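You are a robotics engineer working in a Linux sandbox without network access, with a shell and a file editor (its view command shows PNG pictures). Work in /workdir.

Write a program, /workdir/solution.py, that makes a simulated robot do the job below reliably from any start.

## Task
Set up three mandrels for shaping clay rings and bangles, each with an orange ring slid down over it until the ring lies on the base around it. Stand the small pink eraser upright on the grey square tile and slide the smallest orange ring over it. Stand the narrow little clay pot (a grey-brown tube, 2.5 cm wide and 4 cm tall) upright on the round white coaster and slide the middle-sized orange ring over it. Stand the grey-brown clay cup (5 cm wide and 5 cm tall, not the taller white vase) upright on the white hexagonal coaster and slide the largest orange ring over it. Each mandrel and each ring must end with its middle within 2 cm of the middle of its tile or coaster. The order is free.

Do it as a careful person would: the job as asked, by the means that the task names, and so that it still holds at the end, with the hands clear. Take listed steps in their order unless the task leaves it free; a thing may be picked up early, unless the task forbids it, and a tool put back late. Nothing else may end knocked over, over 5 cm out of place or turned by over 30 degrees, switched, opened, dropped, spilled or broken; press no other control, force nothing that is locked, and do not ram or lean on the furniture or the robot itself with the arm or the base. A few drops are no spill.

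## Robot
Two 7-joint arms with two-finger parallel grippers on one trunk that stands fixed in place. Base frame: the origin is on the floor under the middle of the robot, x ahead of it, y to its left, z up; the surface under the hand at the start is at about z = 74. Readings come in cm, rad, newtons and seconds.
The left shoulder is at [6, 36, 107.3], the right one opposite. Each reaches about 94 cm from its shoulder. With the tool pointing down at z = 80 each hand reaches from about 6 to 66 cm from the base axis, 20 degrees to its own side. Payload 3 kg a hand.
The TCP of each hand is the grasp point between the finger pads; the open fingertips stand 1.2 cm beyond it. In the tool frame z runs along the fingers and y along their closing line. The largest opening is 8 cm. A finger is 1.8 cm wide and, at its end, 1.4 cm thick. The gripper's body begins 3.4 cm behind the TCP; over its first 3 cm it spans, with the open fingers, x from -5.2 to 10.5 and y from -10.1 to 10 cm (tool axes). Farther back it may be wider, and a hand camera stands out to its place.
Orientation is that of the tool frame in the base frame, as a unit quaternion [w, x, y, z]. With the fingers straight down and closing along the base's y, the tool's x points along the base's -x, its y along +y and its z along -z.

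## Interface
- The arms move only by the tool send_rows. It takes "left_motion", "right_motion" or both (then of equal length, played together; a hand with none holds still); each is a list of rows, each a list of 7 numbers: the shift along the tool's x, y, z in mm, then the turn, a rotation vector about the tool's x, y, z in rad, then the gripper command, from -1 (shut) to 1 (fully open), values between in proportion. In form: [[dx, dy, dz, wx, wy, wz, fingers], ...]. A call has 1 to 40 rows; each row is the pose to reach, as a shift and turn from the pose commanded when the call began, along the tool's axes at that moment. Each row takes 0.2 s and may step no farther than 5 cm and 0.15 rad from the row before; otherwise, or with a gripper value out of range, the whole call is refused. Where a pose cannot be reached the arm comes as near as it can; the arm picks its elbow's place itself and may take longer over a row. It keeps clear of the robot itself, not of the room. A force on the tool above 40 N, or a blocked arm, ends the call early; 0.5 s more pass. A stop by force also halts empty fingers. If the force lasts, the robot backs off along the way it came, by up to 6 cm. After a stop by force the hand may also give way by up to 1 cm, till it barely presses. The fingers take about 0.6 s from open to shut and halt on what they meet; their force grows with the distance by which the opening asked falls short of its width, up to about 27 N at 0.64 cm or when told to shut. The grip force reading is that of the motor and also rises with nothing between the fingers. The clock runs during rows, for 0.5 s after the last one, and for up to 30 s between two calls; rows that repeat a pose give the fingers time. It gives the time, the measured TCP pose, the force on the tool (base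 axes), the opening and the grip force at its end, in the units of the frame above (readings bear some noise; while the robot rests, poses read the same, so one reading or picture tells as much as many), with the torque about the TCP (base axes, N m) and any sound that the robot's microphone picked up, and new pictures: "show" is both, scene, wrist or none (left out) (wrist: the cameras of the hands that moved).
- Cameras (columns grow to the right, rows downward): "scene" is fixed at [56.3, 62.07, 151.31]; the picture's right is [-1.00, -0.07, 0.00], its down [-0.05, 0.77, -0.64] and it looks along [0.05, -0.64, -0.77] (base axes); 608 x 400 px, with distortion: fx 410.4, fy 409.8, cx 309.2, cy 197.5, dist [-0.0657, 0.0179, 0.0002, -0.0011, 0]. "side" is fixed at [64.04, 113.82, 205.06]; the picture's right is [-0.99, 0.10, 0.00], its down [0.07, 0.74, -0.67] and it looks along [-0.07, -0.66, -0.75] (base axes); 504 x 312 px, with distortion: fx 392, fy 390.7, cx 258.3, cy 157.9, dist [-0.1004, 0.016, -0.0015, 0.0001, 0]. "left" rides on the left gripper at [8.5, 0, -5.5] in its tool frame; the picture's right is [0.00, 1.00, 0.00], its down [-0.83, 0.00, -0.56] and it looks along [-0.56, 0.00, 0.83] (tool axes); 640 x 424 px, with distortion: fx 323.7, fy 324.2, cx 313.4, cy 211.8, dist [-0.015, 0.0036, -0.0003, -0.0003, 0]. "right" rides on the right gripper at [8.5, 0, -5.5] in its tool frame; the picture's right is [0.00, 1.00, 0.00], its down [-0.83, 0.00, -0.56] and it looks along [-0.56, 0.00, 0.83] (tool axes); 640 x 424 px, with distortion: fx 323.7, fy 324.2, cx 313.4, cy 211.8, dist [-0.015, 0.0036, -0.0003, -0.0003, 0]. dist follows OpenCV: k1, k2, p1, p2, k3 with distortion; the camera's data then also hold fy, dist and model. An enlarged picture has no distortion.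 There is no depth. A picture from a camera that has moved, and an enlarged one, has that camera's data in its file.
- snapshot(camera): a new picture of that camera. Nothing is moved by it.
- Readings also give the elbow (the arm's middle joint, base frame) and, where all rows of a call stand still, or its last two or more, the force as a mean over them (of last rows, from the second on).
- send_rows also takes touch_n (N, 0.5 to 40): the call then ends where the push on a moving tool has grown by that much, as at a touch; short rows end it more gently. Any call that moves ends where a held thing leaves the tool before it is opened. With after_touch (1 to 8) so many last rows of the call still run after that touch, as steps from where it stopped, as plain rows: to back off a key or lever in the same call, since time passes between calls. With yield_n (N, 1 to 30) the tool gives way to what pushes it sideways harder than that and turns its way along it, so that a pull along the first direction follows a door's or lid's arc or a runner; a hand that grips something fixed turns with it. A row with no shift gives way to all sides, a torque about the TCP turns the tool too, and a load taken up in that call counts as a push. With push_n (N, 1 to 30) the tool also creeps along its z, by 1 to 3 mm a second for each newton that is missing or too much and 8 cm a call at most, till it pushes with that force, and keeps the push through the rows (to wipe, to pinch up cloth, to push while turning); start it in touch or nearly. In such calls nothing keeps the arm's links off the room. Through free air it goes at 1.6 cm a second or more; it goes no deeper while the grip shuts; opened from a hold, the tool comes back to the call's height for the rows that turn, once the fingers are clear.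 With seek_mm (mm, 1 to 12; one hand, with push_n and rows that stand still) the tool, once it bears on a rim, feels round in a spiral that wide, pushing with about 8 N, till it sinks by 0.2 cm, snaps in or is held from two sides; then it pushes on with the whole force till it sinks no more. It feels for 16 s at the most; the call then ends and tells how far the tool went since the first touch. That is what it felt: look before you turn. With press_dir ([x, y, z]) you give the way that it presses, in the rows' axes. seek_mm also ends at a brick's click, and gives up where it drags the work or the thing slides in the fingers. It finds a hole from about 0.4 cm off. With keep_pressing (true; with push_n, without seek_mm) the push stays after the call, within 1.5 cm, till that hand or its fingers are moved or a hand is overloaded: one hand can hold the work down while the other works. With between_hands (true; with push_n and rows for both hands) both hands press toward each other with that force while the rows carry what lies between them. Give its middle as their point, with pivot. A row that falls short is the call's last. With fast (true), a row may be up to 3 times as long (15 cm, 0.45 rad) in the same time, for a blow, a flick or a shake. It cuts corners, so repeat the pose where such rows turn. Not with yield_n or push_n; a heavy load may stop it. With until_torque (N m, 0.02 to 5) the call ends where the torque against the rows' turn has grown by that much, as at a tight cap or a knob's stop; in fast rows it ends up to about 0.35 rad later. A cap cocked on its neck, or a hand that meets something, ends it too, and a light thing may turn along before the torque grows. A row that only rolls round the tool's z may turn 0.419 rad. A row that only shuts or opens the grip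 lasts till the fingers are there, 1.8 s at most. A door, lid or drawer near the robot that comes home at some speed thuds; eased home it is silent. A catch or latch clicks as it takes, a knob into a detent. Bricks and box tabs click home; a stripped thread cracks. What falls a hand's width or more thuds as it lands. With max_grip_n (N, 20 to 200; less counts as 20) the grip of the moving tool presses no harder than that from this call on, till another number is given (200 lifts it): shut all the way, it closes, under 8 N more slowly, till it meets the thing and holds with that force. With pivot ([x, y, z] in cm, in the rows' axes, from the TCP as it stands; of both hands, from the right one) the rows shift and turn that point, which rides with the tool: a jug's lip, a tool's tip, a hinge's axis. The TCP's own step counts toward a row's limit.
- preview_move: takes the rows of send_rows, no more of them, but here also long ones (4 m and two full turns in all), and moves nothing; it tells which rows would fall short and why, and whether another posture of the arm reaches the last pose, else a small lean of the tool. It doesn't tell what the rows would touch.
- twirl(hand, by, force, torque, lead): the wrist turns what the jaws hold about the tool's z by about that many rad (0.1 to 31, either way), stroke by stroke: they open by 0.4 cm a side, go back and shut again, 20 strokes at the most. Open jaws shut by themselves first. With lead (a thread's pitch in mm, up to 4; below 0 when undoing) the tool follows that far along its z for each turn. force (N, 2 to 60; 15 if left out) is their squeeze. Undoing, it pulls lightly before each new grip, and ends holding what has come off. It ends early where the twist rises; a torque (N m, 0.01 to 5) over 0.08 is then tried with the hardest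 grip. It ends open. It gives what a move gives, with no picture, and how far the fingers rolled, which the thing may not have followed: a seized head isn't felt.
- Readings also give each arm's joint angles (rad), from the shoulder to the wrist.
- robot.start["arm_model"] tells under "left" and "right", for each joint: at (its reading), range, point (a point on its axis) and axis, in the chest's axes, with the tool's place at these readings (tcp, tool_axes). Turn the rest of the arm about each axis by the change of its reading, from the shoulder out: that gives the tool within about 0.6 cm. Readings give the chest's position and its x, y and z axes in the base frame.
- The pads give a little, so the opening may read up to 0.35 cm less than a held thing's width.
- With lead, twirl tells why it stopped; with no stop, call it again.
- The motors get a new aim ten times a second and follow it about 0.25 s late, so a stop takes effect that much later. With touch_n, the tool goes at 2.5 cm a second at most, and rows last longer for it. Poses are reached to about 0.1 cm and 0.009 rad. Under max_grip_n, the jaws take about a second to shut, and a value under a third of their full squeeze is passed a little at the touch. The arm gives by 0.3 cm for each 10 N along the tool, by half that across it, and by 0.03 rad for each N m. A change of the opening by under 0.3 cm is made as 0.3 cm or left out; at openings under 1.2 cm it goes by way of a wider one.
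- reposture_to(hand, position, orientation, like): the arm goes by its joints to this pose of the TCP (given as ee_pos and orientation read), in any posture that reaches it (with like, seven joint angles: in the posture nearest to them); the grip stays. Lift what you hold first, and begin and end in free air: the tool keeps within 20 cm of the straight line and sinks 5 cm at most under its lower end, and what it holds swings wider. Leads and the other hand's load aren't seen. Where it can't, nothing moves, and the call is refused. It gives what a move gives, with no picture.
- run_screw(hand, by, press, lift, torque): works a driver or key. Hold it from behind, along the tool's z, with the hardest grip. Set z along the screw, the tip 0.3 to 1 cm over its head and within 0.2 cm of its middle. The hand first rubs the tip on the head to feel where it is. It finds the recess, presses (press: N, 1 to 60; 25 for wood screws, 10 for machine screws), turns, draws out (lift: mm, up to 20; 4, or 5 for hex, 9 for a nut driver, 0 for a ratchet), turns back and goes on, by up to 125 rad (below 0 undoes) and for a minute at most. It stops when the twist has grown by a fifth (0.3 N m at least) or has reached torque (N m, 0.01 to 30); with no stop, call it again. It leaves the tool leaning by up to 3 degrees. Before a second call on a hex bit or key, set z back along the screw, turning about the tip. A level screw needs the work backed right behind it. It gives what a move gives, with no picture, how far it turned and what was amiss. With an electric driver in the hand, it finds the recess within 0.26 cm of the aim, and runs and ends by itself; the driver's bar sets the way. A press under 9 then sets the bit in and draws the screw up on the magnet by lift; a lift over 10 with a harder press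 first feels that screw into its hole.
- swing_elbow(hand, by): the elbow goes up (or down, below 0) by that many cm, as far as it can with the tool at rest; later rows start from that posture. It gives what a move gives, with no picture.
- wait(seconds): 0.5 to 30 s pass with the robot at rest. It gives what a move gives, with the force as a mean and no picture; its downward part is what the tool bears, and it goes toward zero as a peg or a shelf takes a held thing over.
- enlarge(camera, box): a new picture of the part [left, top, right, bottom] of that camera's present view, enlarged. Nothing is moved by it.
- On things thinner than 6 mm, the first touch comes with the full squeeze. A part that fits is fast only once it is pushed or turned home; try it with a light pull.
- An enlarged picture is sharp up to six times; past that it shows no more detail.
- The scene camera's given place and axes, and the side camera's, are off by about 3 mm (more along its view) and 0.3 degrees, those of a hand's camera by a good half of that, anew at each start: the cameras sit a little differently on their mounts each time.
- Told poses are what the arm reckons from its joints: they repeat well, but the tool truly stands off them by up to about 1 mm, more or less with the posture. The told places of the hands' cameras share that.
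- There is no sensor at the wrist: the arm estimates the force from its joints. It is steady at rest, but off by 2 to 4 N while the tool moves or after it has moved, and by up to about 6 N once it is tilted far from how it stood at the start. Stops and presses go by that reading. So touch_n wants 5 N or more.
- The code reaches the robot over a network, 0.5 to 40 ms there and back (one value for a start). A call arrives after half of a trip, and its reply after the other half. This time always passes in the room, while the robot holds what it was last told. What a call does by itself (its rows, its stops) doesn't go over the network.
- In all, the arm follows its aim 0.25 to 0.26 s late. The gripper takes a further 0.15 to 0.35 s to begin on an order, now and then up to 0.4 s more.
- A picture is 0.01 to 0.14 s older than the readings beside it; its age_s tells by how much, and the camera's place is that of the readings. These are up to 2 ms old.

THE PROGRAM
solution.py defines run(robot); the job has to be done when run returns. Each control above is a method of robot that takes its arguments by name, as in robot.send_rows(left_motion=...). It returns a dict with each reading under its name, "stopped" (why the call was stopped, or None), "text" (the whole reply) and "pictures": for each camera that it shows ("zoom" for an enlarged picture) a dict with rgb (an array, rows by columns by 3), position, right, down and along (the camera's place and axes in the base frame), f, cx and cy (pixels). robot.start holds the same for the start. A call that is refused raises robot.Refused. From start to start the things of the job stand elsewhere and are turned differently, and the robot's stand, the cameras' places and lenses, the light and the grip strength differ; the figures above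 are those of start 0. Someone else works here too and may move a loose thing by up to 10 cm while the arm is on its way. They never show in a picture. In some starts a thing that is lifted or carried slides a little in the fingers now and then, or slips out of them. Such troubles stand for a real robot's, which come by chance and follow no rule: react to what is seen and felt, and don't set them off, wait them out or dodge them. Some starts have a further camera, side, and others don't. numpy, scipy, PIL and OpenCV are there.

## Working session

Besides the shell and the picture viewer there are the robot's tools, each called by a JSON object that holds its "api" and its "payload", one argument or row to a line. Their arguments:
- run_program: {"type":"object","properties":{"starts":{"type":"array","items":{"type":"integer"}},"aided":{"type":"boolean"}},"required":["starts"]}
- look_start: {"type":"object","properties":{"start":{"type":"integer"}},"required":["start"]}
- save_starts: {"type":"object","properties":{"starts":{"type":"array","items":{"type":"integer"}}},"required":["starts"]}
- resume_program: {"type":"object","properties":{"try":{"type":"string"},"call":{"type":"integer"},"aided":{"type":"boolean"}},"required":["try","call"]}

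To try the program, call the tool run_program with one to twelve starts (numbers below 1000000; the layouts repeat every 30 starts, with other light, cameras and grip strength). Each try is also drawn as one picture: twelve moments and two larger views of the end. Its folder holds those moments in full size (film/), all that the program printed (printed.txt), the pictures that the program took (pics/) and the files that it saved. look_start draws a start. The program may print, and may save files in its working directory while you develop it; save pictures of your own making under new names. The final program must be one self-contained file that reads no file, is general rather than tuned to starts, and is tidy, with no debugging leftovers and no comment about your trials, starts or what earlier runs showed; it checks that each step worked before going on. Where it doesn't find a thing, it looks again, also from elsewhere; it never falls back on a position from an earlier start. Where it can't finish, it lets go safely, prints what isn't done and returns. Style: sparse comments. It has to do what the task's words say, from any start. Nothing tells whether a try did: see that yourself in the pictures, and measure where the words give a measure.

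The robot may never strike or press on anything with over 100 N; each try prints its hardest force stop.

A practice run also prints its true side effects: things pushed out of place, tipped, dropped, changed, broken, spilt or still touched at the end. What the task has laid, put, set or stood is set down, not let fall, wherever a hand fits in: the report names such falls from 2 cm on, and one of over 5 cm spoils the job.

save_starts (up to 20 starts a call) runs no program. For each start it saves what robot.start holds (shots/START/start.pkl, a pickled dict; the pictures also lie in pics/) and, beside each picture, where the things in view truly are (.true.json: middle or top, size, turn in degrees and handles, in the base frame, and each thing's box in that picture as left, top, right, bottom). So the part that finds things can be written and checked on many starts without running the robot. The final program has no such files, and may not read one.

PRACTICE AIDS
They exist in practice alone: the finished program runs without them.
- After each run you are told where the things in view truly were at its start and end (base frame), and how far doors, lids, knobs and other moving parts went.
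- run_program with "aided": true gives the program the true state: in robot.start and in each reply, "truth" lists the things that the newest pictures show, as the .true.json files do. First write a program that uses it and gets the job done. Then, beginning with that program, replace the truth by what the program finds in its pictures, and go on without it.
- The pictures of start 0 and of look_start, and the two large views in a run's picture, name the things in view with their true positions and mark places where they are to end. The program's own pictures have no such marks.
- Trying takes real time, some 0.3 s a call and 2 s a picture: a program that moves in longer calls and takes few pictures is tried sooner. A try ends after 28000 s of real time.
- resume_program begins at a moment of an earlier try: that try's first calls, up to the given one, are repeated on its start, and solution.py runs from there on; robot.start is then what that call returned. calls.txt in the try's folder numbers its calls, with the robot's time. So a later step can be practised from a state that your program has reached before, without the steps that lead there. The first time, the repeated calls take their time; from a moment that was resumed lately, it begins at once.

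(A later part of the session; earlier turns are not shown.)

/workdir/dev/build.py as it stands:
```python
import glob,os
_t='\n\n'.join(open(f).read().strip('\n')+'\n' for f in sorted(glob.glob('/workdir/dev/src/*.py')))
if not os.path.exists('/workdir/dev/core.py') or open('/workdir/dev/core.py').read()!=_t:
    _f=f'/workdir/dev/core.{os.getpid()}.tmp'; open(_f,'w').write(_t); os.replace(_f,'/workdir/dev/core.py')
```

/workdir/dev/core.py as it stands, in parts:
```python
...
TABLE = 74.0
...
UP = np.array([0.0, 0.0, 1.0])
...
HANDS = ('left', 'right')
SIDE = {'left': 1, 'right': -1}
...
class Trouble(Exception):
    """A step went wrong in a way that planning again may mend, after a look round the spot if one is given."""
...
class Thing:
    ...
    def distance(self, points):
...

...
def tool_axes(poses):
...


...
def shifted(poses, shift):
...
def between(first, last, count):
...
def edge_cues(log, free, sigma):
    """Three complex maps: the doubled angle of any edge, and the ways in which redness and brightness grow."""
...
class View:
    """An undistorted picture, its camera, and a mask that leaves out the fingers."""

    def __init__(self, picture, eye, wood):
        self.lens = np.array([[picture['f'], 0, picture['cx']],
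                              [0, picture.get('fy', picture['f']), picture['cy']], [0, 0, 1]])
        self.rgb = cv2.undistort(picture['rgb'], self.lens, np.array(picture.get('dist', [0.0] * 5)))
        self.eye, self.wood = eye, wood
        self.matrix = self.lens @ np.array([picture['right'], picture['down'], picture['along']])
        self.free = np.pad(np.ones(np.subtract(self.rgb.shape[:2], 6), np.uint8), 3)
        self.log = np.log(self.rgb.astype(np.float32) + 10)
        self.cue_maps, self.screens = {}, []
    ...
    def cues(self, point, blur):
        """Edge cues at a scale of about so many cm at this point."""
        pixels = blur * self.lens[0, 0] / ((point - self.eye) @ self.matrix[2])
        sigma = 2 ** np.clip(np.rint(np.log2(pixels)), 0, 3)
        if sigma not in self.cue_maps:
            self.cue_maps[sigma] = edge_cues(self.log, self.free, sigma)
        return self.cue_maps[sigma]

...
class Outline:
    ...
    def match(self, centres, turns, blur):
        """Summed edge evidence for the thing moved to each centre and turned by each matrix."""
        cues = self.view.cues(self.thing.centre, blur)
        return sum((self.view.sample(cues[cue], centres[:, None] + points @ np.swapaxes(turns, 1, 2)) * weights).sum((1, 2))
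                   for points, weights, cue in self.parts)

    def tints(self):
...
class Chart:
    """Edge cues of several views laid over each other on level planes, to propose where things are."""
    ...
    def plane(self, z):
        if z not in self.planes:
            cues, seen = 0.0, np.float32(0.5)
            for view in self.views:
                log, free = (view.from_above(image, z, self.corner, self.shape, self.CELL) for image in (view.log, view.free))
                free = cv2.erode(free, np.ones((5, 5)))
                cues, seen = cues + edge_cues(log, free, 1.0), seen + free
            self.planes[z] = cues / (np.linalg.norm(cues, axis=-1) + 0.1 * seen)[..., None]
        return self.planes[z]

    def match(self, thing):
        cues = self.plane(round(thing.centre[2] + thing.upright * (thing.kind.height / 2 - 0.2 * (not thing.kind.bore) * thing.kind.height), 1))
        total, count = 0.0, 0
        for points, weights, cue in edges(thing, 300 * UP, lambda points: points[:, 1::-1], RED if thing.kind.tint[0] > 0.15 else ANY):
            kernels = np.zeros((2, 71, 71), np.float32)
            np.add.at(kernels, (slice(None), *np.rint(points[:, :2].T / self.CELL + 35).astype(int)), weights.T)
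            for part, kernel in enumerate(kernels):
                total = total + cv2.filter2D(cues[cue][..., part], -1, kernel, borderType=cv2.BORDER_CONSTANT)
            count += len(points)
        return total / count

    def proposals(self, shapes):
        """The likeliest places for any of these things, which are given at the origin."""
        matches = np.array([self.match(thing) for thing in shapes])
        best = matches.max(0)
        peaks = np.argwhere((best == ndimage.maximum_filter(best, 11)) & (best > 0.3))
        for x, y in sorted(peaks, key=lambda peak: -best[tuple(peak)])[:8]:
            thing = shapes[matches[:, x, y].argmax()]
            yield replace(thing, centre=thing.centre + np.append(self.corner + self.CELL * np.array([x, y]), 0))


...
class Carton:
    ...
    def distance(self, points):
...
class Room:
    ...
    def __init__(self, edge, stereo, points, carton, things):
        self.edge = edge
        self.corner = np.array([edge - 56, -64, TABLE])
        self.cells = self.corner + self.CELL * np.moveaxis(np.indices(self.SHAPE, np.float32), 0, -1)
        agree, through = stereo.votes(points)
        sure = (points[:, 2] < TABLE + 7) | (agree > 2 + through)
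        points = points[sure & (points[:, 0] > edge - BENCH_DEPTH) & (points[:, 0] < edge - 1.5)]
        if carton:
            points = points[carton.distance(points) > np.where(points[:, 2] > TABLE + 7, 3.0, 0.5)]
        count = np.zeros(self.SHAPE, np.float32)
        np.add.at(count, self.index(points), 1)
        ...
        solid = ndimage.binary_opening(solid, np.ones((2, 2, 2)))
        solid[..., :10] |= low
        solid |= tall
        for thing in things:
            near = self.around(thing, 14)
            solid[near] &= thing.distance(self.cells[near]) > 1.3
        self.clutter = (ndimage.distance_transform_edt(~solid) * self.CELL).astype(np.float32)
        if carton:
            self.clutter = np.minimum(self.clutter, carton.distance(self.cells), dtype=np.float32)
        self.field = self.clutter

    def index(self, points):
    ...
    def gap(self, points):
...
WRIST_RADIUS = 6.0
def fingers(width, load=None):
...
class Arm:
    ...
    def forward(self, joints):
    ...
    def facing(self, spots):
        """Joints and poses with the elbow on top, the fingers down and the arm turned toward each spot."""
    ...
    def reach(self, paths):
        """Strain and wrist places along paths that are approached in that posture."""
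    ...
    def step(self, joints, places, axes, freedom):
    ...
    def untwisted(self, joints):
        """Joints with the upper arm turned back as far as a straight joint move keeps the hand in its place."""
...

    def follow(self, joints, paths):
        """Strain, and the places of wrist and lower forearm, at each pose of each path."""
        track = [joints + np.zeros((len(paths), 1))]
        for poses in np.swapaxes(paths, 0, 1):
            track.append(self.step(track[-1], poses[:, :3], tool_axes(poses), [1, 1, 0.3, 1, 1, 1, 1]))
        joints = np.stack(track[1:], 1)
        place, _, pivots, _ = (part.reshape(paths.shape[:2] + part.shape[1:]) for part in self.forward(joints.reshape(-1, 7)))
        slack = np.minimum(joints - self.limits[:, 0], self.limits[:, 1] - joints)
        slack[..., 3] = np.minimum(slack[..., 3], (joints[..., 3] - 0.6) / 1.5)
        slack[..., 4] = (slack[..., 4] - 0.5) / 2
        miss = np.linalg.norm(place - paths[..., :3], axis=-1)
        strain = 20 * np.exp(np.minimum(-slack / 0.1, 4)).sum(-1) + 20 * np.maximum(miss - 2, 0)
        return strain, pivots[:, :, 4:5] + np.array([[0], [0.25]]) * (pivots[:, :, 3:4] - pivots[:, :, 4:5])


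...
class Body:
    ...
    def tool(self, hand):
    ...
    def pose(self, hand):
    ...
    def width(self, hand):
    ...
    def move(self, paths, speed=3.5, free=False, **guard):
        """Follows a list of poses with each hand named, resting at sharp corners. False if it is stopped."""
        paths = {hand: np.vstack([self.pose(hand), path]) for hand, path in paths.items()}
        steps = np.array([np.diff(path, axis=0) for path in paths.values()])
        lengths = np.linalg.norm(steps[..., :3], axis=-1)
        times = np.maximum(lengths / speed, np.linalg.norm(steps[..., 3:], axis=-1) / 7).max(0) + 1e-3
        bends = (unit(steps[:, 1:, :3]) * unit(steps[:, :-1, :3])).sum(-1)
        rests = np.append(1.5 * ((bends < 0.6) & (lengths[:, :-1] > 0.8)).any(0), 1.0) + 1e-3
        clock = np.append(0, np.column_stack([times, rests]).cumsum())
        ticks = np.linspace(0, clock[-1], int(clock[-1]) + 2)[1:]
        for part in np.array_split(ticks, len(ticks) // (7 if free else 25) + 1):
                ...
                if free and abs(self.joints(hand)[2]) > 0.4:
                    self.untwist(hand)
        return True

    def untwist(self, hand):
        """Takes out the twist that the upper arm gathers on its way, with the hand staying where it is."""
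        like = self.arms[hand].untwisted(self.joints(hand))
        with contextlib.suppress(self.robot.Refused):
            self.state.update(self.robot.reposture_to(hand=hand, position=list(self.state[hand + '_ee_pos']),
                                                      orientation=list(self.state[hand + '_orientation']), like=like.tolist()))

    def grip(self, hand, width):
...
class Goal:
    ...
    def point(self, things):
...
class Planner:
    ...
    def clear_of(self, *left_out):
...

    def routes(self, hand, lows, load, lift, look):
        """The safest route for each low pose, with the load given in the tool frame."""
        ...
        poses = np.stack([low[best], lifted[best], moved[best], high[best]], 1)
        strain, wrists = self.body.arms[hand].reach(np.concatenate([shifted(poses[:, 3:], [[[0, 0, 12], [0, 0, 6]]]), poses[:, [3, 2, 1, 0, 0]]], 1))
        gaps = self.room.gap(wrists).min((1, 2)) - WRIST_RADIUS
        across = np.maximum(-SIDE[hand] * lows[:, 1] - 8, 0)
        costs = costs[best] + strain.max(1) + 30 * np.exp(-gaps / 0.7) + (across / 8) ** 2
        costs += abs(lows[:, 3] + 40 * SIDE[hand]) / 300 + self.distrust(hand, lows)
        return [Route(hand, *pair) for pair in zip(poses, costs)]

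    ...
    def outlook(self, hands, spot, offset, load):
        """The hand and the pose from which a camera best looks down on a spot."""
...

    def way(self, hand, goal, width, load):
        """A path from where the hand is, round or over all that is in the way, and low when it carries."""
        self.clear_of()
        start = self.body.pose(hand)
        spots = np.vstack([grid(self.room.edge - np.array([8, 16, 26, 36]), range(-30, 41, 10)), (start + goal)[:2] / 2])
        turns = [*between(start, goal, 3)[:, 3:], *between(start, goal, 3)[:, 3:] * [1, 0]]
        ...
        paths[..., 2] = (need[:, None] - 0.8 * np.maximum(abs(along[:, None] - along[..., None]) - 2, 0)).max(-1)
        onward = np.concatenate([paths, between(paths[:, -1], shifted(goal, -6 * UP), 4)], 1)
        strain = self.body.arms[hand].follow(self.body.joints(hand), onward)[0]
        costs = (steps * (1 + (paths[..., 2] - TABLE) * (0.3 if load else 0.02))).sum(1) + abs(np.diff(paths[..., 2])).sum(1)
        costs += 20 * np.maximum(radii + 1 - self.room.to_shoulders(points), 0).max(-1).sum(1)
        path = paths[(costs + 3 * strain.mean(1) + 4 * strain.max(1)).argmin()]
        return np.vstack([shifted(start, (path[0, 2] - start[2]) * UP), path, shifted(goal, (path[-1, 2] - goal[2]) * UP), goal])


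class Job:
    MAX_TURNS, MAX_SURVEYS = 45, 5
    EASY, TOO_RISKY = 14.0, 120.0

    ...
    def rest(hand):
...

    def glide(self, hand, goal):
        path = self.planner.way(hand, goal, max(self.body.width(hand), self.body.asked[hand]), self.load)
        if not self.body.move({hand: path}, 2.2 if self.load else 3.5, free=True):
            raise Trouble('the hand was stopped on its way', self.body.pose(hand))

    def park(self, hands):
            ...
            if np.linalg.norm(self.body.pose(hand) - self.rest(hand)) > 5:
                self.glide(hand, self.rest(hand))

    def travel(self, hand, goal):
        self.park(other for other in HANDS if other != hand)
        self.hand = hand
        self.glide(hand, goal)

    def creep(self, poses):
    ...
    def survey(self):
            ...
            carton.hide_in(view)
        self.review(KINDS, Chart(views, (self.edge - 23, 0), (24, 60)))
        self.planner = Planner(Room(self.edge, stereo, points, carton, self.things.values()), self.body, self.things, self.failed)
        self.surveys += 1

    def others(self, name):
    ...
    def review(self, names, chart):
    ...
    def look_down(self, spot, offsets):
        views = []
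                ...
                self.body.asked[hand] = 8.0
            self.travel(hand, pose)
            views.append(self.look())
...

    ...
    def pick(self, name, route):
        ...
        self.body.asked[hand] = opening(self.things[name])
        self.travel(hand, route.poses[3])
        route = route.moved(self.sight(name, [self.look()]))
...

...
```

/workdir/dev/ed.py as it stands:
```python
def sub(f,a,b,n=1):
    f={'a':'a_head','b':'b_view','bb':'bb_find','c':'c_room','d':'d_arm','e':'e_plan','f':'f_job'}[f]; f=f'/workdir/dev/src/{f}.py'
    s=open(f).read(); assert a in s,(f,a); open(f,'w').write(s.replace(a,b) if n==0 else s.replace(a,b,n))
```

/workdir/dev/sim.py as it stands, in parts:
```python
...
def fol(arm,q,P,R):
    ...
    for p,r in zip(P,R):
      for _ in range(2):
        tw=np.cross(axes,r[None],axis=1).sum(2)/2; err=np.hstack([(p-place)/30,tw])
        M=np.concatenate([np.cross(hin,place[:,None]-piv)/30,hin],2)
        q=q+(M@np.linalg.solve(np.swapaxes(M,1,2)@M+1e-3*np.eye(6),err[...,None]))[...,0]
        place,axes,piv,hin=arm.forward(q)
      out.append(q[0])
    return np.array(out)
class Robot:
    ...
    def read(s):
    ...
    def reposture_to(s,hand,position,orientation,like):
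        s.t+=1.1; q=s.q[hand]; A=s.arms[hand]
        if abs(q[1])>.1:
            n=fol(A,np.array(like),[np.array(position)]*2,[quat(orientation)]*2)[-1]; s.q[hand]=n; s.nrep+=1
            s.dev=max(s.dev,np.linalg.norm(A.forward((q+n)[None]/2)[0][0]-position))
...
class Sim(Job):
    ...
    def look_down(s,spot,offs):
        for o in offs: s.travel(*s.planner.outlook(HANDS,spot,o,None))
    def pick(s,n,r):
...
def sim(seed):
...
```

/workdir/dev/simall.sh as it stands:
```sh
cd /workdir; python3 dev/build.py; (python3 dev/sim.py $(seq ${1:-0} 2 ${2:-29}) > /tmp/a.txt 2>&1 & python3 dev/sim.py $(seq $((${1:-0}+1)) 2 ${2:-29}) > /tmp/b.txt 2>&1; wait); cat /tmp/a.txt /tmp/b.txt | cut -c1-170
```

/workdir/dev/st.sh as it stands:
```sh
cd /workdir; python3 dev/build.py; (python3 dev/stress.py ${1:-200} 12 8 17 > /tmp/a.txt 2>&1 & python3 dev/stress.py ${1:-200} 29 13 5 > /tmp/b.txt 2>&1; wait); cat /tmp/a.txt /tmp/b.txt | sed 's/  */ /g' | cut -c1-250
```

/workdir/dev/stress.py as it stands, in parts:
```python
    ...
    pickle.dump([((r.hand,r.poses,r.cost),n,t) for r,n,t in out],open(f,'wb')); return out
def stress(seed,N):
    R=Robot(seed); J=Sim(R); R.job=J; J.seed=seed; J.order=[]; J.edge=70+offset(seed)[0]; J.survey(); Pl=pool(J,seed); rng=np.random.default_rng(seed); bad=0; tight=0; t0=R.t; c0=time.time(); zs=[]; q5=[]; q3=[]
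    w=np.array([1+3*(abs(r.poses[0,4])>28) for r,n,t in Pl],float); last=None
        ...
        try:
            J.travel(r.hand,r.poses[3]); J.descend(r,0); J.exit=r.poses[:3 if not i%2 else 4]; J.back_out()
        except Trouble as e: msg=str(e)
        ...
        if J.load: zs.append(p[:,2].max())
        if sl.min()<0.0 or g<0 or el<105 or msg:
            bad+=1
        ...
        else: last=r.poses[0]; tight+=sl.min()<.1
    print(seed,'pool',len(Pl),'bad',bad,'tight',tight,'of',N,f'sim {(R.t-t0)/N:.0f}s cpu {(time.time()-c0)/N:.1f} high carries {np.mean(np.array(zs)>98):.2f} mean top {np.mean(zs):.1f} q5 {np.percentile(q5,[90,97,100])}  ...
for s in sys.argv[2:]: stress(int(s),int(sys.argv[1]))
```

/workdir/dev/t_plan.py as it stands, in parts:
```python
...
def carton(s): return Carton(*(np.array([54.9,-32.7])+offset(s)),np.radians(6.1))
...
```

```bash
cd /workdir; python3 - <<'E'
import sys; sys.path.insert(0,'dev')
from ed import sub
sub('d','''    def follow(self, joints, paths):
        """Strain, and the places of wrist and lower forearm, at each pose of each path."""
        track = [joints + np.zeros((len(paths), 1))]
        for poses in np.swapaxes(paths, 0, 1):
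            track.append(self.step(track[-1], poses[:, :3], tool_axes(poses), [1, 1, 0.3, 1, 1, 1, 1]))
''','''    def unwinding(self, joints, place):
        """Joints that lift the hand to a place with a stiff wrist, and then lead to the plain posture."""
        lifted = joints[None]
        for _ in range(40):
            lifted = self.step(lifted, place, self.forward(lifted)[1], [1, 1, 0, 1, 0, 0, 0])
        return np.vstack([between(joints, lifted[0], 3)[1:], between(lifted[0], self.facing(place[None])[0][0], 4)[1:]])

    def follow(self, joints, paths, twist=0.3):
        """Strain, and the places of wrist and lower forearm, at each pose of each path."""
        track = [joints + np.zeros((len(paths), 1))]
        for poses in np.swapaxes(paths, 0, 1):
            track.append(self.step(track[-1], poses[:, :3], tool_axes(poses), [1, 1, twist, 1, 1, 1, 1]))
''')
sub('d','''    def untwist(self, hand):
        """Takes out the twist that the upper arm gathers on its way, with the hand staying where it is."""
        like = self.arms[hand].untwisted(self.joints(hand))
        with contextlib.suppress(self.robot.Refused):
            self.state.update(self.robot.reposture_to(hand=hand, position=list(self.state[hand + '_ee_pos']),
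                                                      orientation=list(self.state[hand + '_orientation']), like=like.tolist()))
''','''    def reposture(self, hand, joints, origin, axes):
        orientation = np.roll(Rotation.from_matrix(axes).as_quat(), 1)
        with contextlib.suppress(self.robot.Refused):
            self.state.update(self.robot.reposture_to(hand=hand, position=origin.tolist(), orientation=orientation.tolist(), like=joints.tolist()))

    def unwind(self, hand, place):
        track = self.arms[hand].unwinding(self.joints(hand), place)
        for joints, origin, axes in zip(track, *self.arms[hand].forward(track)[:2]):
            self.reposture(hand, joints, origin, axes)
        self.yaw[hand] = 0.0
''')
sub('d',"""                    self.untwist(hand)
""","""                    self.reposture(hand, self.arms[hand].untwisted(self.joints(hand)), *self.tool(hand))
""")
sub('e','''    def routes(self, hand''','''    def burden(self, strain, wrists):
        gaps = self.room.gap(wrists).min((1, 2)) - WRIST_RADIUS
        return strain.max(1) + 30 * np.exp(-gaps / 0.7)

    def routes(self, hand''')
sub('e','''        strain, wrists = self.body.arms[hand].reach(np.concatenate([shifted(poses[:, 3:], [[[0, 0, 12], [0, 0, 6]]]), poses[:, [3, 2, 1, 0, 0]]], 1))
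        gaps = self.room.gap(wrists).min((1, 2)) - WRIST_RADIUS
        across = np.maximum(-SIDE[hand] * lows[:, 1] - 8, 0)
        costs = costs[best] + strain.max(1) + 30 * np.exp(-gaps / 0.7) + (across / 8) ** 2
''','''        approach = np.concatenate([shifted(poses[:, 3:], [[[0, 0, 12], [0, 0, 6]]]), poses[:, [3, 2, 1, 0, 0]]], 1)
        across = np.maximum(-SIDE[hand] * lows[:, 1] - 8, 0)
        costs = costs[best] + self.burden(*self.body.arms[hand].reach(approach)) + (across / 8) ** 2
''')
sub('e','''    def way(self, hand, goal, width, load):
        """A path from where the hand is, round or over all that is in the way, and low when it carries."""
        self.clear_of()
        start = self.body.pose(hand)
''','''    def awkwardness(self, hand, paths):
        """The burden of each path from the present posture, whichever way the upper arm takes part."""
        return np.maximum(*(self.burden(*self.body.arms[hand].follow(self.body.joints(hand), paths, twist)) for twist in (0.2, 0.8)))

    def way(self, hand, onward, width, load):
        """A path to the first of these poses, round or over all that is in the way, and low when the hand carries."""
        self.clear_of()
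        start, goal = self.body.pose(hand), onward[0]
''')
sub('e','''        onward = np.concatenate([paths, between(paths[:, -1], shifted(goal, -6 * UP), 4)], 1)
        strain = self.body.arms[hand].follow(self.body.joints(hand), onward)[0]
''','''        awkward = self.awkwardness(hand, np.concatenate([paths, np.tile(onward, (len(paths), 1, 1))], 1))
''')
sub('e','''        path = paths[(costs + 3 * strain.mean(1) + 4 * strain.max(1)).argmin()]
        return np.vstack([shifted(start, (path[0, 2] - start[2]) * UP), path, shifted(goal, (path[-1, 2] - goal[2]) * UP), goal])
''','''        best = (costs + 5 * awkward).argmin()
        path = paths[best]
        return np.vstack([shifted(start, (path[0, 2] - start[2]) * UP), path, shifted(goal, (path[-1, 2] - goal[2]) * UP), goal]), awkward[best]
''')
sub('f','''    def glide(self, hand, goal):
        path = self.planner.way(hand, goal, max(self.body.width(hand), self.body.asked[hand]), self.load)
        if not self.body.move({hand: path}, 2.2 if self.load else 3.5, free=True):
            raise Trouble('the hand was stopped on its way', self.body.pose(hand))
''','''    def unwind(self, hand):
        x, y = self.body.pose(hand)[:2]
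        self.body.unwind(hand, np.array([min(x, self.edge - 18), y, TABLE + 32]))

    def glide(self, hand, onward):
        """Goes to the first of these poses, in a posture from which the arm can follow the others."""
        for unwound in (False, True):
            if unwound:
                self.unwind(hand)
            path, awkward = self.planner.way(hand, onward, max(self.body.width(hand), self.body.asked[hand]), self.load)
            if awkward < self.AWKWARD or unwound:
                if not self.body.move({hand: path}, 2.2 if self.load else 3.5, free=True):
                    raise Trouble('the hand was stopped on its way', self.body.pose(hand))
                if self.planner.awkwardness(hand, onward[None])[0] < self.AWKWARD:
                    return
        raise Trouble('the arm cannot go on from its posture')
''')
sub('f',"self.glide(hand, self.rest(hand))","self.glide(hand, self.rest(hand)[None])")
sub('f',"""    def travel(self, hand, goal):""","""    def travel(self, hand, onward):""")
sub('f',"""        self.glide(hand, goal)
""","""        self.glide(hand, onward)
""")
sub('f',"self.travel(hand, pose)","self.travel(hand, pose[None])")
sub('f',"self.travel(hand, route.poses[3])","self.travel(hand, route.poses[::-1])",0)
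sub('f',"EASY, TOO_RISKY = 14.0, 120.0","EASY, AWKWARD, TOO_RISKY = 14.0, 40.0, 120.0")
s=open('dev/sim.py').read()
s=s.replace("""        q=q+(M@np.linalg.solve(np.swapaxes(M,1,2)@M+1e-3*np.eye(6),err[...,None]))[...,0]
""","""        for _ in range(2):
            n=q+(M@np.linalg.solve(np.swapaxes(M,1,2)@M+1e-3*np.eye(6),err[...,None]))[...,0]; out_=(n[0]<arm.limits[:,0])|(n[0]>arm.limits[:,1])
            if not out_.any(): break
            M[0,out_]=0
        q=np.clip(n,*arm.limits.T)
""").replace("s.travel(*s.planner.outlook(HANDS,spot,o,None))","h,p=s.planner.outlook(HANDS,spot,o,None); s.travel(h,p[None])").replace("for o in offs: h,p","for o in offs: h,p")
s=s.replace("        if abs(q[1])>.1:\n","        if abs(q[1])>.1 or np.linalg.norm(A.forward(q[None])[0][0]-position)>.5:\n").replace("s.q[hand]=n; s.nrep+=1","s.q[hand]=n; s.nrep+=1; Q=np.linspace(q,n,6); sl=np.minimum(Q-A.limits[:,0],A.limits[:,1]-Q); s.rec.append((hand,sl.min(),sl.min(0).argmin(),abs(Q[:,2]).max(),Q))")
open('dev/sim.py','w').write(s)
s=open('dev/stress.py').read()
s=s.replace("J.travel(r.hand,r.poses[3])","J.travel(r.hand,r.poses[::-1])").replace("if sl.min()<0.0 or g<0 or el<105 or msg:","if g<0 or el<105 or msg:").replace("rep {R.nrep/N:.1f}","rep {R.nrep/N:.1f} unwind {len(UW)}").replace("def stress(seed,N):\n","UW=[]; uw=Job.unwind\nJob.unwind=lambda s,h:(UW.append(h),uw(s,h))\ndef stress(seed,N):\n    UW.clear()\n")
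open('dev/stress.py','w').write(s)
E
V=1 bash dev/st.sh 200
```

```text
12 3 right [ 61. 10. 76. 50. -17.] -> [ 61. 10. 76. 60. -30.] cost 11 slack 0.38 j4 wrist 4.9 elbow 121 [ 0.66 0.87 0.04 1.7 0.08 0.28 -0.27] [ 0.77 0.73 -0.02 1.79 0.93 0.2 -1.17] the arm cannot go on from its posture
12 31 right [ 26. -11. 78. 50. 34.] -> [ 48. 0. 77. 70. -33.] cost 3 slack 0.27 j4 wrist 4.9 elbow 131 [ 1.25 0.26 -0.34 2.55 0.12 0.95 -0.08] [-0.06 0.58 0.89 2.26 1.46 -0.13 -2.08] the arm cannot go on from its posture
12 153 right [ 38. -5. 76. -40. 34.] -> [ 61. 10. 76. 60. -30.] cost 11 slack 0.55 j4 wrist 4.9 elbow 125 [-0.17 -0.23 -0.31 2.3 -0.05 1.03 -0.53] [ 0.37 0.76 0.34 1.87 0.06 0.07 -0.54] the arm cannot go on from its posture
12 pool 172 bad 3 tight 1 of 200 sim 13s cpu 0.5 high carries 0.09 mean top 85.9 q5 [1.9 2.02 2.1 ] q3 [0.7 0.87 1.08] rep 1.2 unwind 15
8 43 left [ 63. 10. 77. 140. 31.] -> [ 45. 1. 77. -206. 50.] cost 9 slack 0.26 j5 wrist 13.5 elbow 135 [-0.27 -0.17 -0.28 2.23 -0.05 1.07 -0.51] [ 0.52 0.33 0.2 2.38 -2.61 0.49 -0.36] the arm cannot go on from its posture
8 160 left [46. 1. 76. 50. 24.] -> [ 46. 1. 77. -206. 44.] cost 7 slack 0.36 j5 wrist 13.5 elbow 134 [-0.45 -0.17 -0.1 2.24 -0.02 1.07 -0.54] [ 0.47 0.34 0.22 2.33 -2.5 0.36 -0.49] the arm cannot go on from its posture
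8 162 left [ 44. 2. 76. -79. -31.] -> [ 45. 1. 77. -206. 56.] cost 11 slack 0.18 j5 wrist 10.4 elbow 134 [ 0.58 0.35 0.2 2.36 1.62 0.24 -2.19] [ 0.72 0.32 0.04 2.43 -2.68 0.62 -0.22] the arm cannot go on from its posture
8 171 left [ 44. 2. 76. -90. -34.] -> [ 45. 1. 77. -206. 50.] cost 9 slack 0.23 j5 wrist 12.7 elbow 129 [ 0.16 0.61 0.56 2.26 1.57 0.18 -2.53] [ 0.72 0.33 0.01 2.37 -2.63 0.46 -0.28] the arm cannot go on from its posture
8 pool 197 bad 4 tight 0 of 200 sim 12s cpu 0.5 high carries 0.03 mean top 84.8 q5 [1.93 2.17 2.68] q3 [0.61 0.77 1.05] rep 0.9 unwind 11
17 114 left [ 58. 1. 77. -70. -37.] -> [ 47. -7. 76. -90. -34.] cost 3 slack 0.46 j6 wrist 15.6 elbow 129 [-0.02 0.6 0.74 2.15 1.3 0.01 -2.01] [-0.08 0.55 0.9 2.17 1.63 -0.01 -2.35] an arm fell short
17 pool 186 bad 1 tight 0 of 200 sim 12s cpu 0.4 high carries 0.03 mean top 85.6 q5 [1.32 1.62 1.75] q3 [0.67 0.8 0.94] rep 1.1 unwind 8
29 93 right [ 66. 10. 76. 0. -34.] -> [ 53. 0. 77. 70. -37.] cost 3 slack 0.38 j6 wrist 2.1 elbow 119 [ 1.02 0.97 -0.42 1.6 -0.4 0.22 1.22] [-0.18 0.69 0.93 2.22 1.08 -0.14 -1.85] the arm cannot go on from its posture
29 97 right [ 66. 10. 76. 130. 34.] -> [ 66. 10. 76. 60. -30.] cost 11 slack 0.53 j4 wrist 4.9 elbow 114 [ 0.94 1.13 -0.26 1.11 -0.41 1.03 -1.22] [ 0.35 0.85 0.33 1.69 0.04 0.17 -0.57] the arm cannot go on from its posture
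29 115 right [ 64. 27. 76. 200. 34.] -> [ 66. 10. 76. 60. -30.] cost 11 slack 0.46 j2 wrist 4.9 elbow 109 [ 0.7 1.27 0.25 0.94 -0.95 0.55 -2.05] [ 0.35 0.85 0.33 1.69 0.04 0.17 -0.57] the arm cannot go on from its posture
29 181 right [43. -6. 76. 51. 50.] -> [ 53. 0. 77. 70. -37.] cost 3 slack 0.38 j4 wrist 5.0 elbow 124 [ 0.94 0.79 -0.23 1.73 0.02 1.5 -0.2 ] [-0.18 0.69 0.93 2.22 1.08 -0.14 -1.85] the arm cannot go on from its posture
29 pool 168 bad 4 tight 1 of 200 sim 12s cpu 0.4 high carries 0.07 mean top 85.6 q5 [1.53 1.9 2.17] q3 [0.65 0.81 1.12] rep 1.1 unwind 12
13 pool 187 bad 0 tight 2 of 200 sim 12s cpu 0.5 high carries 0.07 mean top 86.0 q5 [1.74 1.87 2.21] q3 [0.67 0.78 0.99] rep 1.1 unwind 9
5 15 right [43. -7. 77. 64. 56.] -> [ 43. -7. 77. 64. -25.] cost 13 slack 0.16 j4 wrist 5.0 elbow 123 [ 1.02 0.81 -0.26 1.72 -0.12 1.56 -0.31] [ 0.29 0.28 0.5 2.49 1.63 0.02 -1.99] the arm cannot go on from its posture
5 31 left [ 44. -7. 77. -88. -38.] -> [ 68. -13. 76. -40. -30.] cost 10 slack 0.68 j6 wrist 15.3 elbow 123 [ 0.69 0.59 0.17 2.12 1.81 0.34 -2.47] [ 0.58 0.83 0.07 1.69 -0.13 0.1 0.05] the arm cannot go on from its posture
5 81 right [ 31. -11. 78. 220. -24.] -> [ 43. -7. 77. 64. -25.] cost 13 slack 0.24 j4 wrist 5.0 elbow 135 [ 0.48 0.23 0.28 2.57 -0.05 0.77 -3.03] [ 0.29 0.28 0.5 2.49 1.63 0.02 -1.99] the arm cannot go on from its posture
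5 88 left [ 28. 20. 77. 120. 12.] -> [ 68. -13. 76. -40. -30.] cost 10 slack 0.48 j4 wrist 13.6 elbow 123 [-0.27 -0.23 -0.21 2.3 -0.06 1.07 -0.45] [ 0.61 0.82 0.05 1.69 -0.05 0.1 -0.02] the arm cannot go on from its posture
5 112 left [ 68. 10. 76. 20. -30.] -> [ 68. -13. 76. -40. -30.] cost 10 slack 0.68 j6 wrist 14.1 elbow 122 [ 0.63 0.63 -0.25 1.97 -0.57 0.26 1.25] [ 0.61 0.82 0.05 1.69 -0.05 0.1 -0.02] the arm cannot go on from its posture
5 180 left [ 43. -5. 76. -80. -34.] -> [ 68. -13. 76. -40. -30.] cost 10 slack 0.35 j4 wrist 12.4 elbow 122 [ 0.47 0.41 0.42 2.31 1.63 0.07 -2.1 ] [ 0.61 0.82 0.05 1.69 -0.05 0.1 -0.02] the arm cannot go on from its posture
5 pool 174 bad 6 tight 0 of 200 sim 12s cpu 0.5 high carries 0.13 mean top 88.0 q5 [1.81 2.07 2.17] q3 [0.7 0.86 1.03] rep 1.3 unwind 22
```

```bash
cd /workdir; sed -i 's/EASY, AWKWARD, TOO_RISKY = 14.0, 40.0, 120.0/EASY, TOO_RISKY, AWKWARD = 14.0, 120.0, 200.0/' dev/src/f_job.py; V=1 bash dev/st.sh 300
```

```text
12 31 right [ 26. -11. 78. 50. 34.] -> [ 48. 0. 77. 70. -33.] cost 3 slack 0.27 j4 wrist 4.9 elbow 131 [ 1.25 0.26 -0.34 2.55 0.12 0.95 -0.08] [-0.06 0.58 0.89 2.26 1.46 -0.13 -2.08] the arm cannot go on from its posture
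12 pool 172 bad 1 tight 1 of 300 sim 12s cpu 0.4 high carries 0.03 mean top 84.6 q5 [1.91 2.02 2.27] q3 [0.73 0.94 1.72] rep 1.0 unwind 12
8 279 left [ 63. 10. 77. -40. -12.] -> [ 46. 1. 77. -206. 44.] cost 7 slack 0.03 j6 wrist 11.1 elbow 127 [ 0.19 0.55 0.23 2.07 -0.09 0.35 -0.36] [ 1.75 0.67 -0.99 2.63 -0.23 -0.55 -2.28] an arm fell short
8 pool 197 bad 1 tight 2 of 300 sim 12s cpu 0.4 high carries 0.03 mean top 84.9 q5 [1.96 2.54 2.81] q3 [0.65 0.82 2.47] rep 0.8 unwind 8
17 pool 186 bad 0 tight 1 of 300 sim 11s cpu 0.4 high carries 0.01 mean top 84.6 q5 [1.32 1.63 1.95] q3 [0.67 0.81 1.78] rep 0.9 unwind 1
29 93 right [ 66. 10. 76. 0. -34.] -> [ 53. 0. 77. 70. -37.] cost 3 slack 0.38 j6 wrist 2.1 elbow 119 [ 1.02 0.97 -0.42 1.6 -0.4 0.22 1.22] [-0.18 0.69 0.93 2.22 1.08 -0.14 -1.85] the arm cannot go on from its posture
29 181 right [43. -6. 76. 51. 50.] -> [ 53. 0. 77. 70. -37.] cost 3 slack 0.38 j4 wrist 4.1 elbow 124 [ 0.89 0.78 -0.17 1.73 -0.02 1.5 -0.17] [-0.18 0.69 0.93 2.22 1.08 -0.14 -1.85] the arm cannot go on from its posture
29 241 left [ 64. 27. 76. -60. 0.] -> [ 42. -6. 76. -50. -17.] cost 1 slack 0.39 j4 wrist 9.9 elbow 128 [ 0.43 0.65 -0.25 2.04 0.33 0.49 -1.12] [ 0.8 0.4 0.04 2.38 -0.13 0.06 0.09] the arm cannot go on from its posture
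29 pool 168 bad 3 tight 1 of 300 sim 12s cpu 0.4 high carries 0.06 mean top 85.5 q5 [1.56 1.92 2.18] q3 [0.71 0.86 1. ] rep 1.1 unwind 13
13 pool 187 bad 0 tight 2 of 300 sim 12s cpu 0.4 high carries 0.04 mean top 85.0 q5 [1.82 1.93 2.21] q3 [0.66 0.86 1.06] rep 1.0 unwind 8
5 15 right [43. -7. 77. 64. 56.] -> [ 43. -7. 77. 64. -25.] cost 13 slack 0.16 j4 wrist 5.0 elbow 123 [ 1.02 0.81 -0.26 1.72 -0.12 1.56 -0.31] [ 0.29 0.28 0.5 2.49 1.63 0.02 -1.99] the arm cannot go on from its posture
5 pool 174 bad 1 tight 1 of 300 sim 12s cpu 0.4 high carries 0.03 mean top 85.5 q5 [1.9 2.09 2.22] q3 [0.72 0.86 1.03] rep 0.9 unwind 11
```

```bash
cd /workdir; python3 - <<'E'
s=open('dev/stress.py').read()
s=s.replace("def stress(seed,N):\n","""aw=Planner.awkwardness
def aw2(s,h,paths):
    r=aw(s,h,paths)
    if r.min()>200 and os.environ.get('A'):
        i=r.argmin(); print('AWK',h,len(paths),s.body.pose(h).round(),paths[i,-1].round(),s.body.joints(h),end=' ')
        for tw in(.2,.8):
            st,w=s.body.arms[h].follow(s.body.joints(h),paths[i:i+1],tw); g=s.room.gap(w)[0]-6; k=np.unravel_index(g.argmin(),g.shape); print(f'| strain {st.max():.0f}@{st.argmax()} gap {g.min():.1f}@{k[0]},{k[1]}',w[0][k].round(),end='')
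        print()
    return r
Planner.awkwardness=aw2
def stress(seed,N):
""")
open('dev/stress.py','w').write(s)
E
(A=1 python3 dev/stress.py 250 29 > /tmp/a.txt &  A=1 python3 dev/stress.py 200 13 > /tmp/b.txt; wait); cat /tmp/a.txt /tmp/b.txt | sed 's/  */ /g'
```

```text
AWK right 1 [ 53. 0. 84. 70. -37.] [ 53. 0. 77. 70. -37.] [-0.2 0.7 0.94 2.25 0.94 -0.15 -1.73] | strain 493@3 gap 6.7@2,0 [ 43. -11. 96.]| strain 2@3 gap 8.6@3,1 [ 40. -14. 101.]
AWK left 1 [ 42. -7. 83. -90. -34.] [ 42. -7. 76. -90. -34.] [-0.22 0.8 0.82 2.3 -1.09 -0. -0.12] | strain 441@1 gap 1.8@1,0 [46. 27. 81.]| strain 57@1 gap 0.9@1,0 [43. 15. 88.]
AWK right 1 [ 53. 0. 84. 70. -37.] [ 53. 0. 77. 70. -37.] [-0.22 0.7 0.68 2.29 -0.71 -0.16 -0.25] | strain 376@3 gap -4.3@3,0 [ 39. -30. 86.]| strain 13@3 gap -4.1@3,0 [ 44. -18. 88.]
AWK right 1 [ 53. 0. 84. 70. -37.] [ 53. 0. 77. 70. -37.] [-0.18 0.69 0.93 2.22 1.08 -0.14 -1.85] | strain 392@3 gap 2.1@2,0 [ 46. -14. 94.]| strain 2@3 gap 9.4@3,1 [ 40. -13. 102.]
AWK left 165 [ 53. 1. 81. -60. -37.] [ 48. 62. 108. 0. 0.] [ 0.51 0.65 -0.12 2.21 -1.03 -0.5 0.48] | strain 202@5 gap 0.8@38,1 [ 25. 31. 131.]| strain 8@0 gap 0.7@38,1 [ 25. 33. 131.]
AWK right 1 [ 53. 0. 84. 70. -37.] [ 53. 0. 77. 70. -37.] [-0.23 0.69 0.75 2.34 -0.3 -0.17 -0.62] | strain 460@2 gap -3.5@1,0 [ 43. -21. 91.]| strain 1@3 gap -0.9@3,0 [ 42. -16. 88.]
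AWK right 1 [ 53. 0. 84. 70. -37.] [ 53. 0. 77. 70. -37.] [-0.18 0.69 0.93 2.22 1.08 -0.14 -1.85] | strain 392@3 gap 2.1@2,0 [ 46. -14. 94.]| strain 2@3 gap 9.4@3,1 [ 40. -13. 102.]
AWK right 1 [ 37. 9. 84. 90. -34.] [ 37. 9. 77. 90. -34.] [ 0.11 0.57 0.93 2.32 1.31 -0.07 -2.05] | strain 400@3 gap 9.4@2,1 [ 35. -12. 99.]| strain 28@1 gap 14.7@3,0 [30. 2. 97.]
AWK right 1 [ 37. 9. 84. 90. -34.] [ 37. 9. 77. 90. -34.] [ 0.17 0.53 0.87 2.31 1.39 -0.03 -2.1 ] | strain 440@2 gap 6.8@2,0 [44. -8. 92.]| strain 46@2 gap 14.3@3,0 [ 32. 5. 100.]
AWK right 1 [ 37. 9. 84. 90. -34.] [ 37. 9. 77. 90. -34.] [ 0.03 0.61 1. 2.37 1.04 -0.13 -1.82] | strain 262@3 gap 11.8@2,0 [32. -3. 93.]| strain 2@1 gap 15.4@3,0 [29. 0. 96.]
AWK left 1 [ 53. 1. 84. -60. -37.] [ 53. 1. 77. -60. -37.] [-0.15 0.65 0.79 2.38 0.27 -0.29 -0.93] | strain 252@3 gap -2.6@3,0 [40. 17. 87.]| strain 4@3 gap 1.6@3,0 [38. 12. 90.]
AWK left 1 [ 42. -6. 83. -50. -17.] [ 42. -6. 76. -50. -17.] [ 0.8 0.4 0.04 2.38 -0.13 0.06 0.09] | strain 353@3 gap 5.4@3,0 [41. 17. 95.]| strain 0@1 gap 8.5@1,0 [34. 6. 94.]
29 pool 168 bad 3 tight 1 of 250 sim 12s cpu 0.4 high carries 0.06 mean top 85.6 q5 [1.53 1.92 2.18] q3 [0.71 0.86 1. ] rep 1.0 unwind 10
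AWK left 1 [ 44. 7. 84. -90. -30.] [ 44. 7. 77. -90. -30.] [-0.68 0.65 1.04 2.59 -0.55 0.07 -0.8 ] | strain 300@2 gap 4.6@1,0 [38. 29. 91.]| strain 68@1 gap 2.1@3,0 [38. 23. 92.]
AWK right 1 [ 44. -5. 83. 80. -30.] [ 44. -5. 76. 80. -30.] [-0.14 0.43 0.86 2.46 1.32 0.04 -2.1 ] | strain 241@3 gap 1.0@3,0 [ 46. -16. 94.]| strain 3@3 gap 8.3@3,0 [ 39. -10. 97.]
AWK left 198 [ 53. 1. 84. -70. -33.] [ 45. -5. 76. -40. 34.] [ 0.54 0.65 -0.19 1.94 -1.78 -0.54 1.12] | strain 226@26 gap 8.4@16,0 [38. 12. 97.]| strain 29@27 gap 8.4@16,0 [38. 11. 97.]
13 pool 187 bad 0 tight 2 of 200 sim 12s cpu 0.4 high carries 0.02 mean top 84.9 q5 [1.72 1.87 2.21] q3 [0.63 0.81 1.06] rep 1.0 unwind 3
```

```bash
cd /workdir; python3 - <<'E'
import sys; sys.path.insert(0,'dev')
from ed import sub
sub('e','''    def awkwardness(self, hand, paths):
        """The burden of each path from the present posture, whichever way the upper arm takes part."""
        return np.maximum(*(self.burden(*self.body.arms[hand].follow(self.body.joints(hand), paths, twist)) for twist in (0.2, 0.8)))
''','''    def awkwardness(self, hand, paths, twist=1.0):
        return self.burden(*self.body.arms[hand].follow(self.body.joints(hand), paths, twist))
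''')
sub('e','''        awkward = self.awkwardness(hand, np.concatenate([paths, np.tile(onward, (len(paths), 1, 1))], 1))
''','''        whole = np.concatenate([paths, np.tile(onward, (len(paths), 1, 1))], 1)
        awkward = np.array([self.awkwardness(hand, whole, twist) for twist in (0.35, 0.8)])
''')
sub('e',"(costs + 5 * awkward).argmin()","(costs + 25 * np.log1p(awkward / 8).sum(0)).argmin()")
sub('e',"awkward[best]","awkward[:, best].min()")
s=open('dev/stress.py').read()
a=s.index('aw=Planner.awk'); b=s.index('def stress(')
s=s[:a]+s[b:]
open('dev/stress.py','w').write(s)
E
V=1 bash dev/st.sh 300
```

```text
12 pool 172 bad 0 tight 0 of 300 sim 12s cpu 0.4 high carries 0.00 mean top 83.6 q5 [1.82 1.97 2.06] q3 [0.87 0.99 1.64] rep 0.8 unwind 0
8 pool 197 bad 0 tight 0 of 300 sim 11s cpu 0.4 high carries 0.00 mean top 83.9 q5 [1.94 2.61 2.75] q3 [0.68 0.88 1.1 ] rep 0.7 unwind 0
17 pool 186 bad 0 tight 0 of 300 sim 11s cpu 0.4 high carries 0.00 mean top 84.1 q5 [1.34 1.53 1.65] q3 [0.72 0.87 1.1 ] rep 0.8 unwind 0
29 pool 168 bad 0 tight 1 of 300 sim 11s cpu 0.4 high carries 0.02 mean top 84.1 q5 [1.43 1.89 2.2 ] q3 [0.8 0.94 1.9 ] rep 0.8 unwind 2
13 pool 187 bad 0 tight 2 of 300 sim 11s cpu 0.4 high carries 0.00 mean top 83.9 q5 [1.73 1.92 2.19] q3 [0.75 0.95 1.05] rep 0.9 unwind 1
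5 pool 174 bad 0 tight 3 of 300 sim 11s cpu 0.4 high carries 0.00 mean top 84.3 q5 [1.77 2.08 2.22] q3 [0.78 0.91 2.2 ] rep 0.8 unwind 1
```

```bash
cd /workdir; python3 - <<'E'
import sys; sys.path.insert(0,'dev')
from ed import sub
sub('b',"""            self.cue_maps[sigma] = edge_cues(self.log, self.free, sigma)
""","""            self.cue_maps[sigma] = (edge_cues(self.log, self.free, sigma) * self.FULL).astype(np.int16)
""")
sub('b','''leaves out the fingers."""
''','''leaves out the fingers."""
    FULL = 30000
''')
sub('b',"at this point.","at this point, as parts of FULL.")
sub('bb',"""                   for points, weights, cue in self.parts)
""","""                   for points, weights, cue in self.parts) / View.FULL
""")
sub('bb',"""            self.planes[z] = cues / (np.linalg.norm(cues, axis=-1) + 0.1 * seen)[..., None]
        return self.planes[z]
""","""            self.planes[z] = (cues / (np.linalg.norm(cues, axis=-1) + 0.1 * seen)[..., None]).astype(np.float16)
        return self.planes[z]
""")
sub('bb',"cv2.filter2D(cues[cue][..., part], -1,","cv2.filter2D(cues[cue][..., part].astype(np.float32), -1,")
sub('bb',"""        matches = np.array([self.match(thing) for thing in shapes])
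""","""        matches = np.array([self.match(thing) for thing in shapes], np.float32)
""")
sub('c',"self.corner = np.array([edge - 56, -64, TABLE])","self.corner = np.array([edge - 56, -64, TABLE], np.float32)")
sub('c',"""            self.clutter = np.minimum(self.clutter, carton.distance(self.cells), dtype=np.float32)
""","""            self.clutter = np.minimum(self.clutter, [carton.distance(layer) for layer in self.cells], dtype=np.float32)
""")
sub('f',"""        self.review(KINDS, Chart(views, (self.edge - 23, 0), (24, 60)))
""","""        self.review(KINDS, Chart(views, (self.edge - 23, 0), (24, 60)))
        for view in views:
            view.cue_maps.clear()
""")
s=open('dev/t_mem.py').read().replace("del ch;","del ch; [v.cue_maps.clear() for v in V];").replace("T+=[t]*bool(t); mem(n)","T+=[t]*bool(t); mem(n+str(t.centre))")
open('dev/t_mem.py','w').write(s)
E
python3 dev/t_mem.py
```

```text
start 91 91 0s
log 141 106 0s
views 186 186 0s
stereo 285 239 12s
points 285 251 13s
carton 323 295 13s
large[64.   26.91 75.  ] 364 365 17s
middle[66.34 19.35 75.  ] 376 376 19s
small[68.32 10.31 75.  ] 379 379 21s
cup[ 30.98 -11.14  76.5 ] 386 386 24s
pot[28.27 19.62 75.97] 403 403 27s
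eraser[ 68.3  -12.67  75.2 ] 412 412 30s
hex[63.01  0.09 74.35] 415 415 32s
round[52.91  0.38 74.35] 415 415 32s
tile[ 57.23 -13.49  74.35] 415 415 33s
14 41 96 [[np.float64(1.0), np.float64(2.0)], [np.float64(1.0)], [np.float64(1.0)], [np.float64(1.0)]]
room 419 336 35s
```

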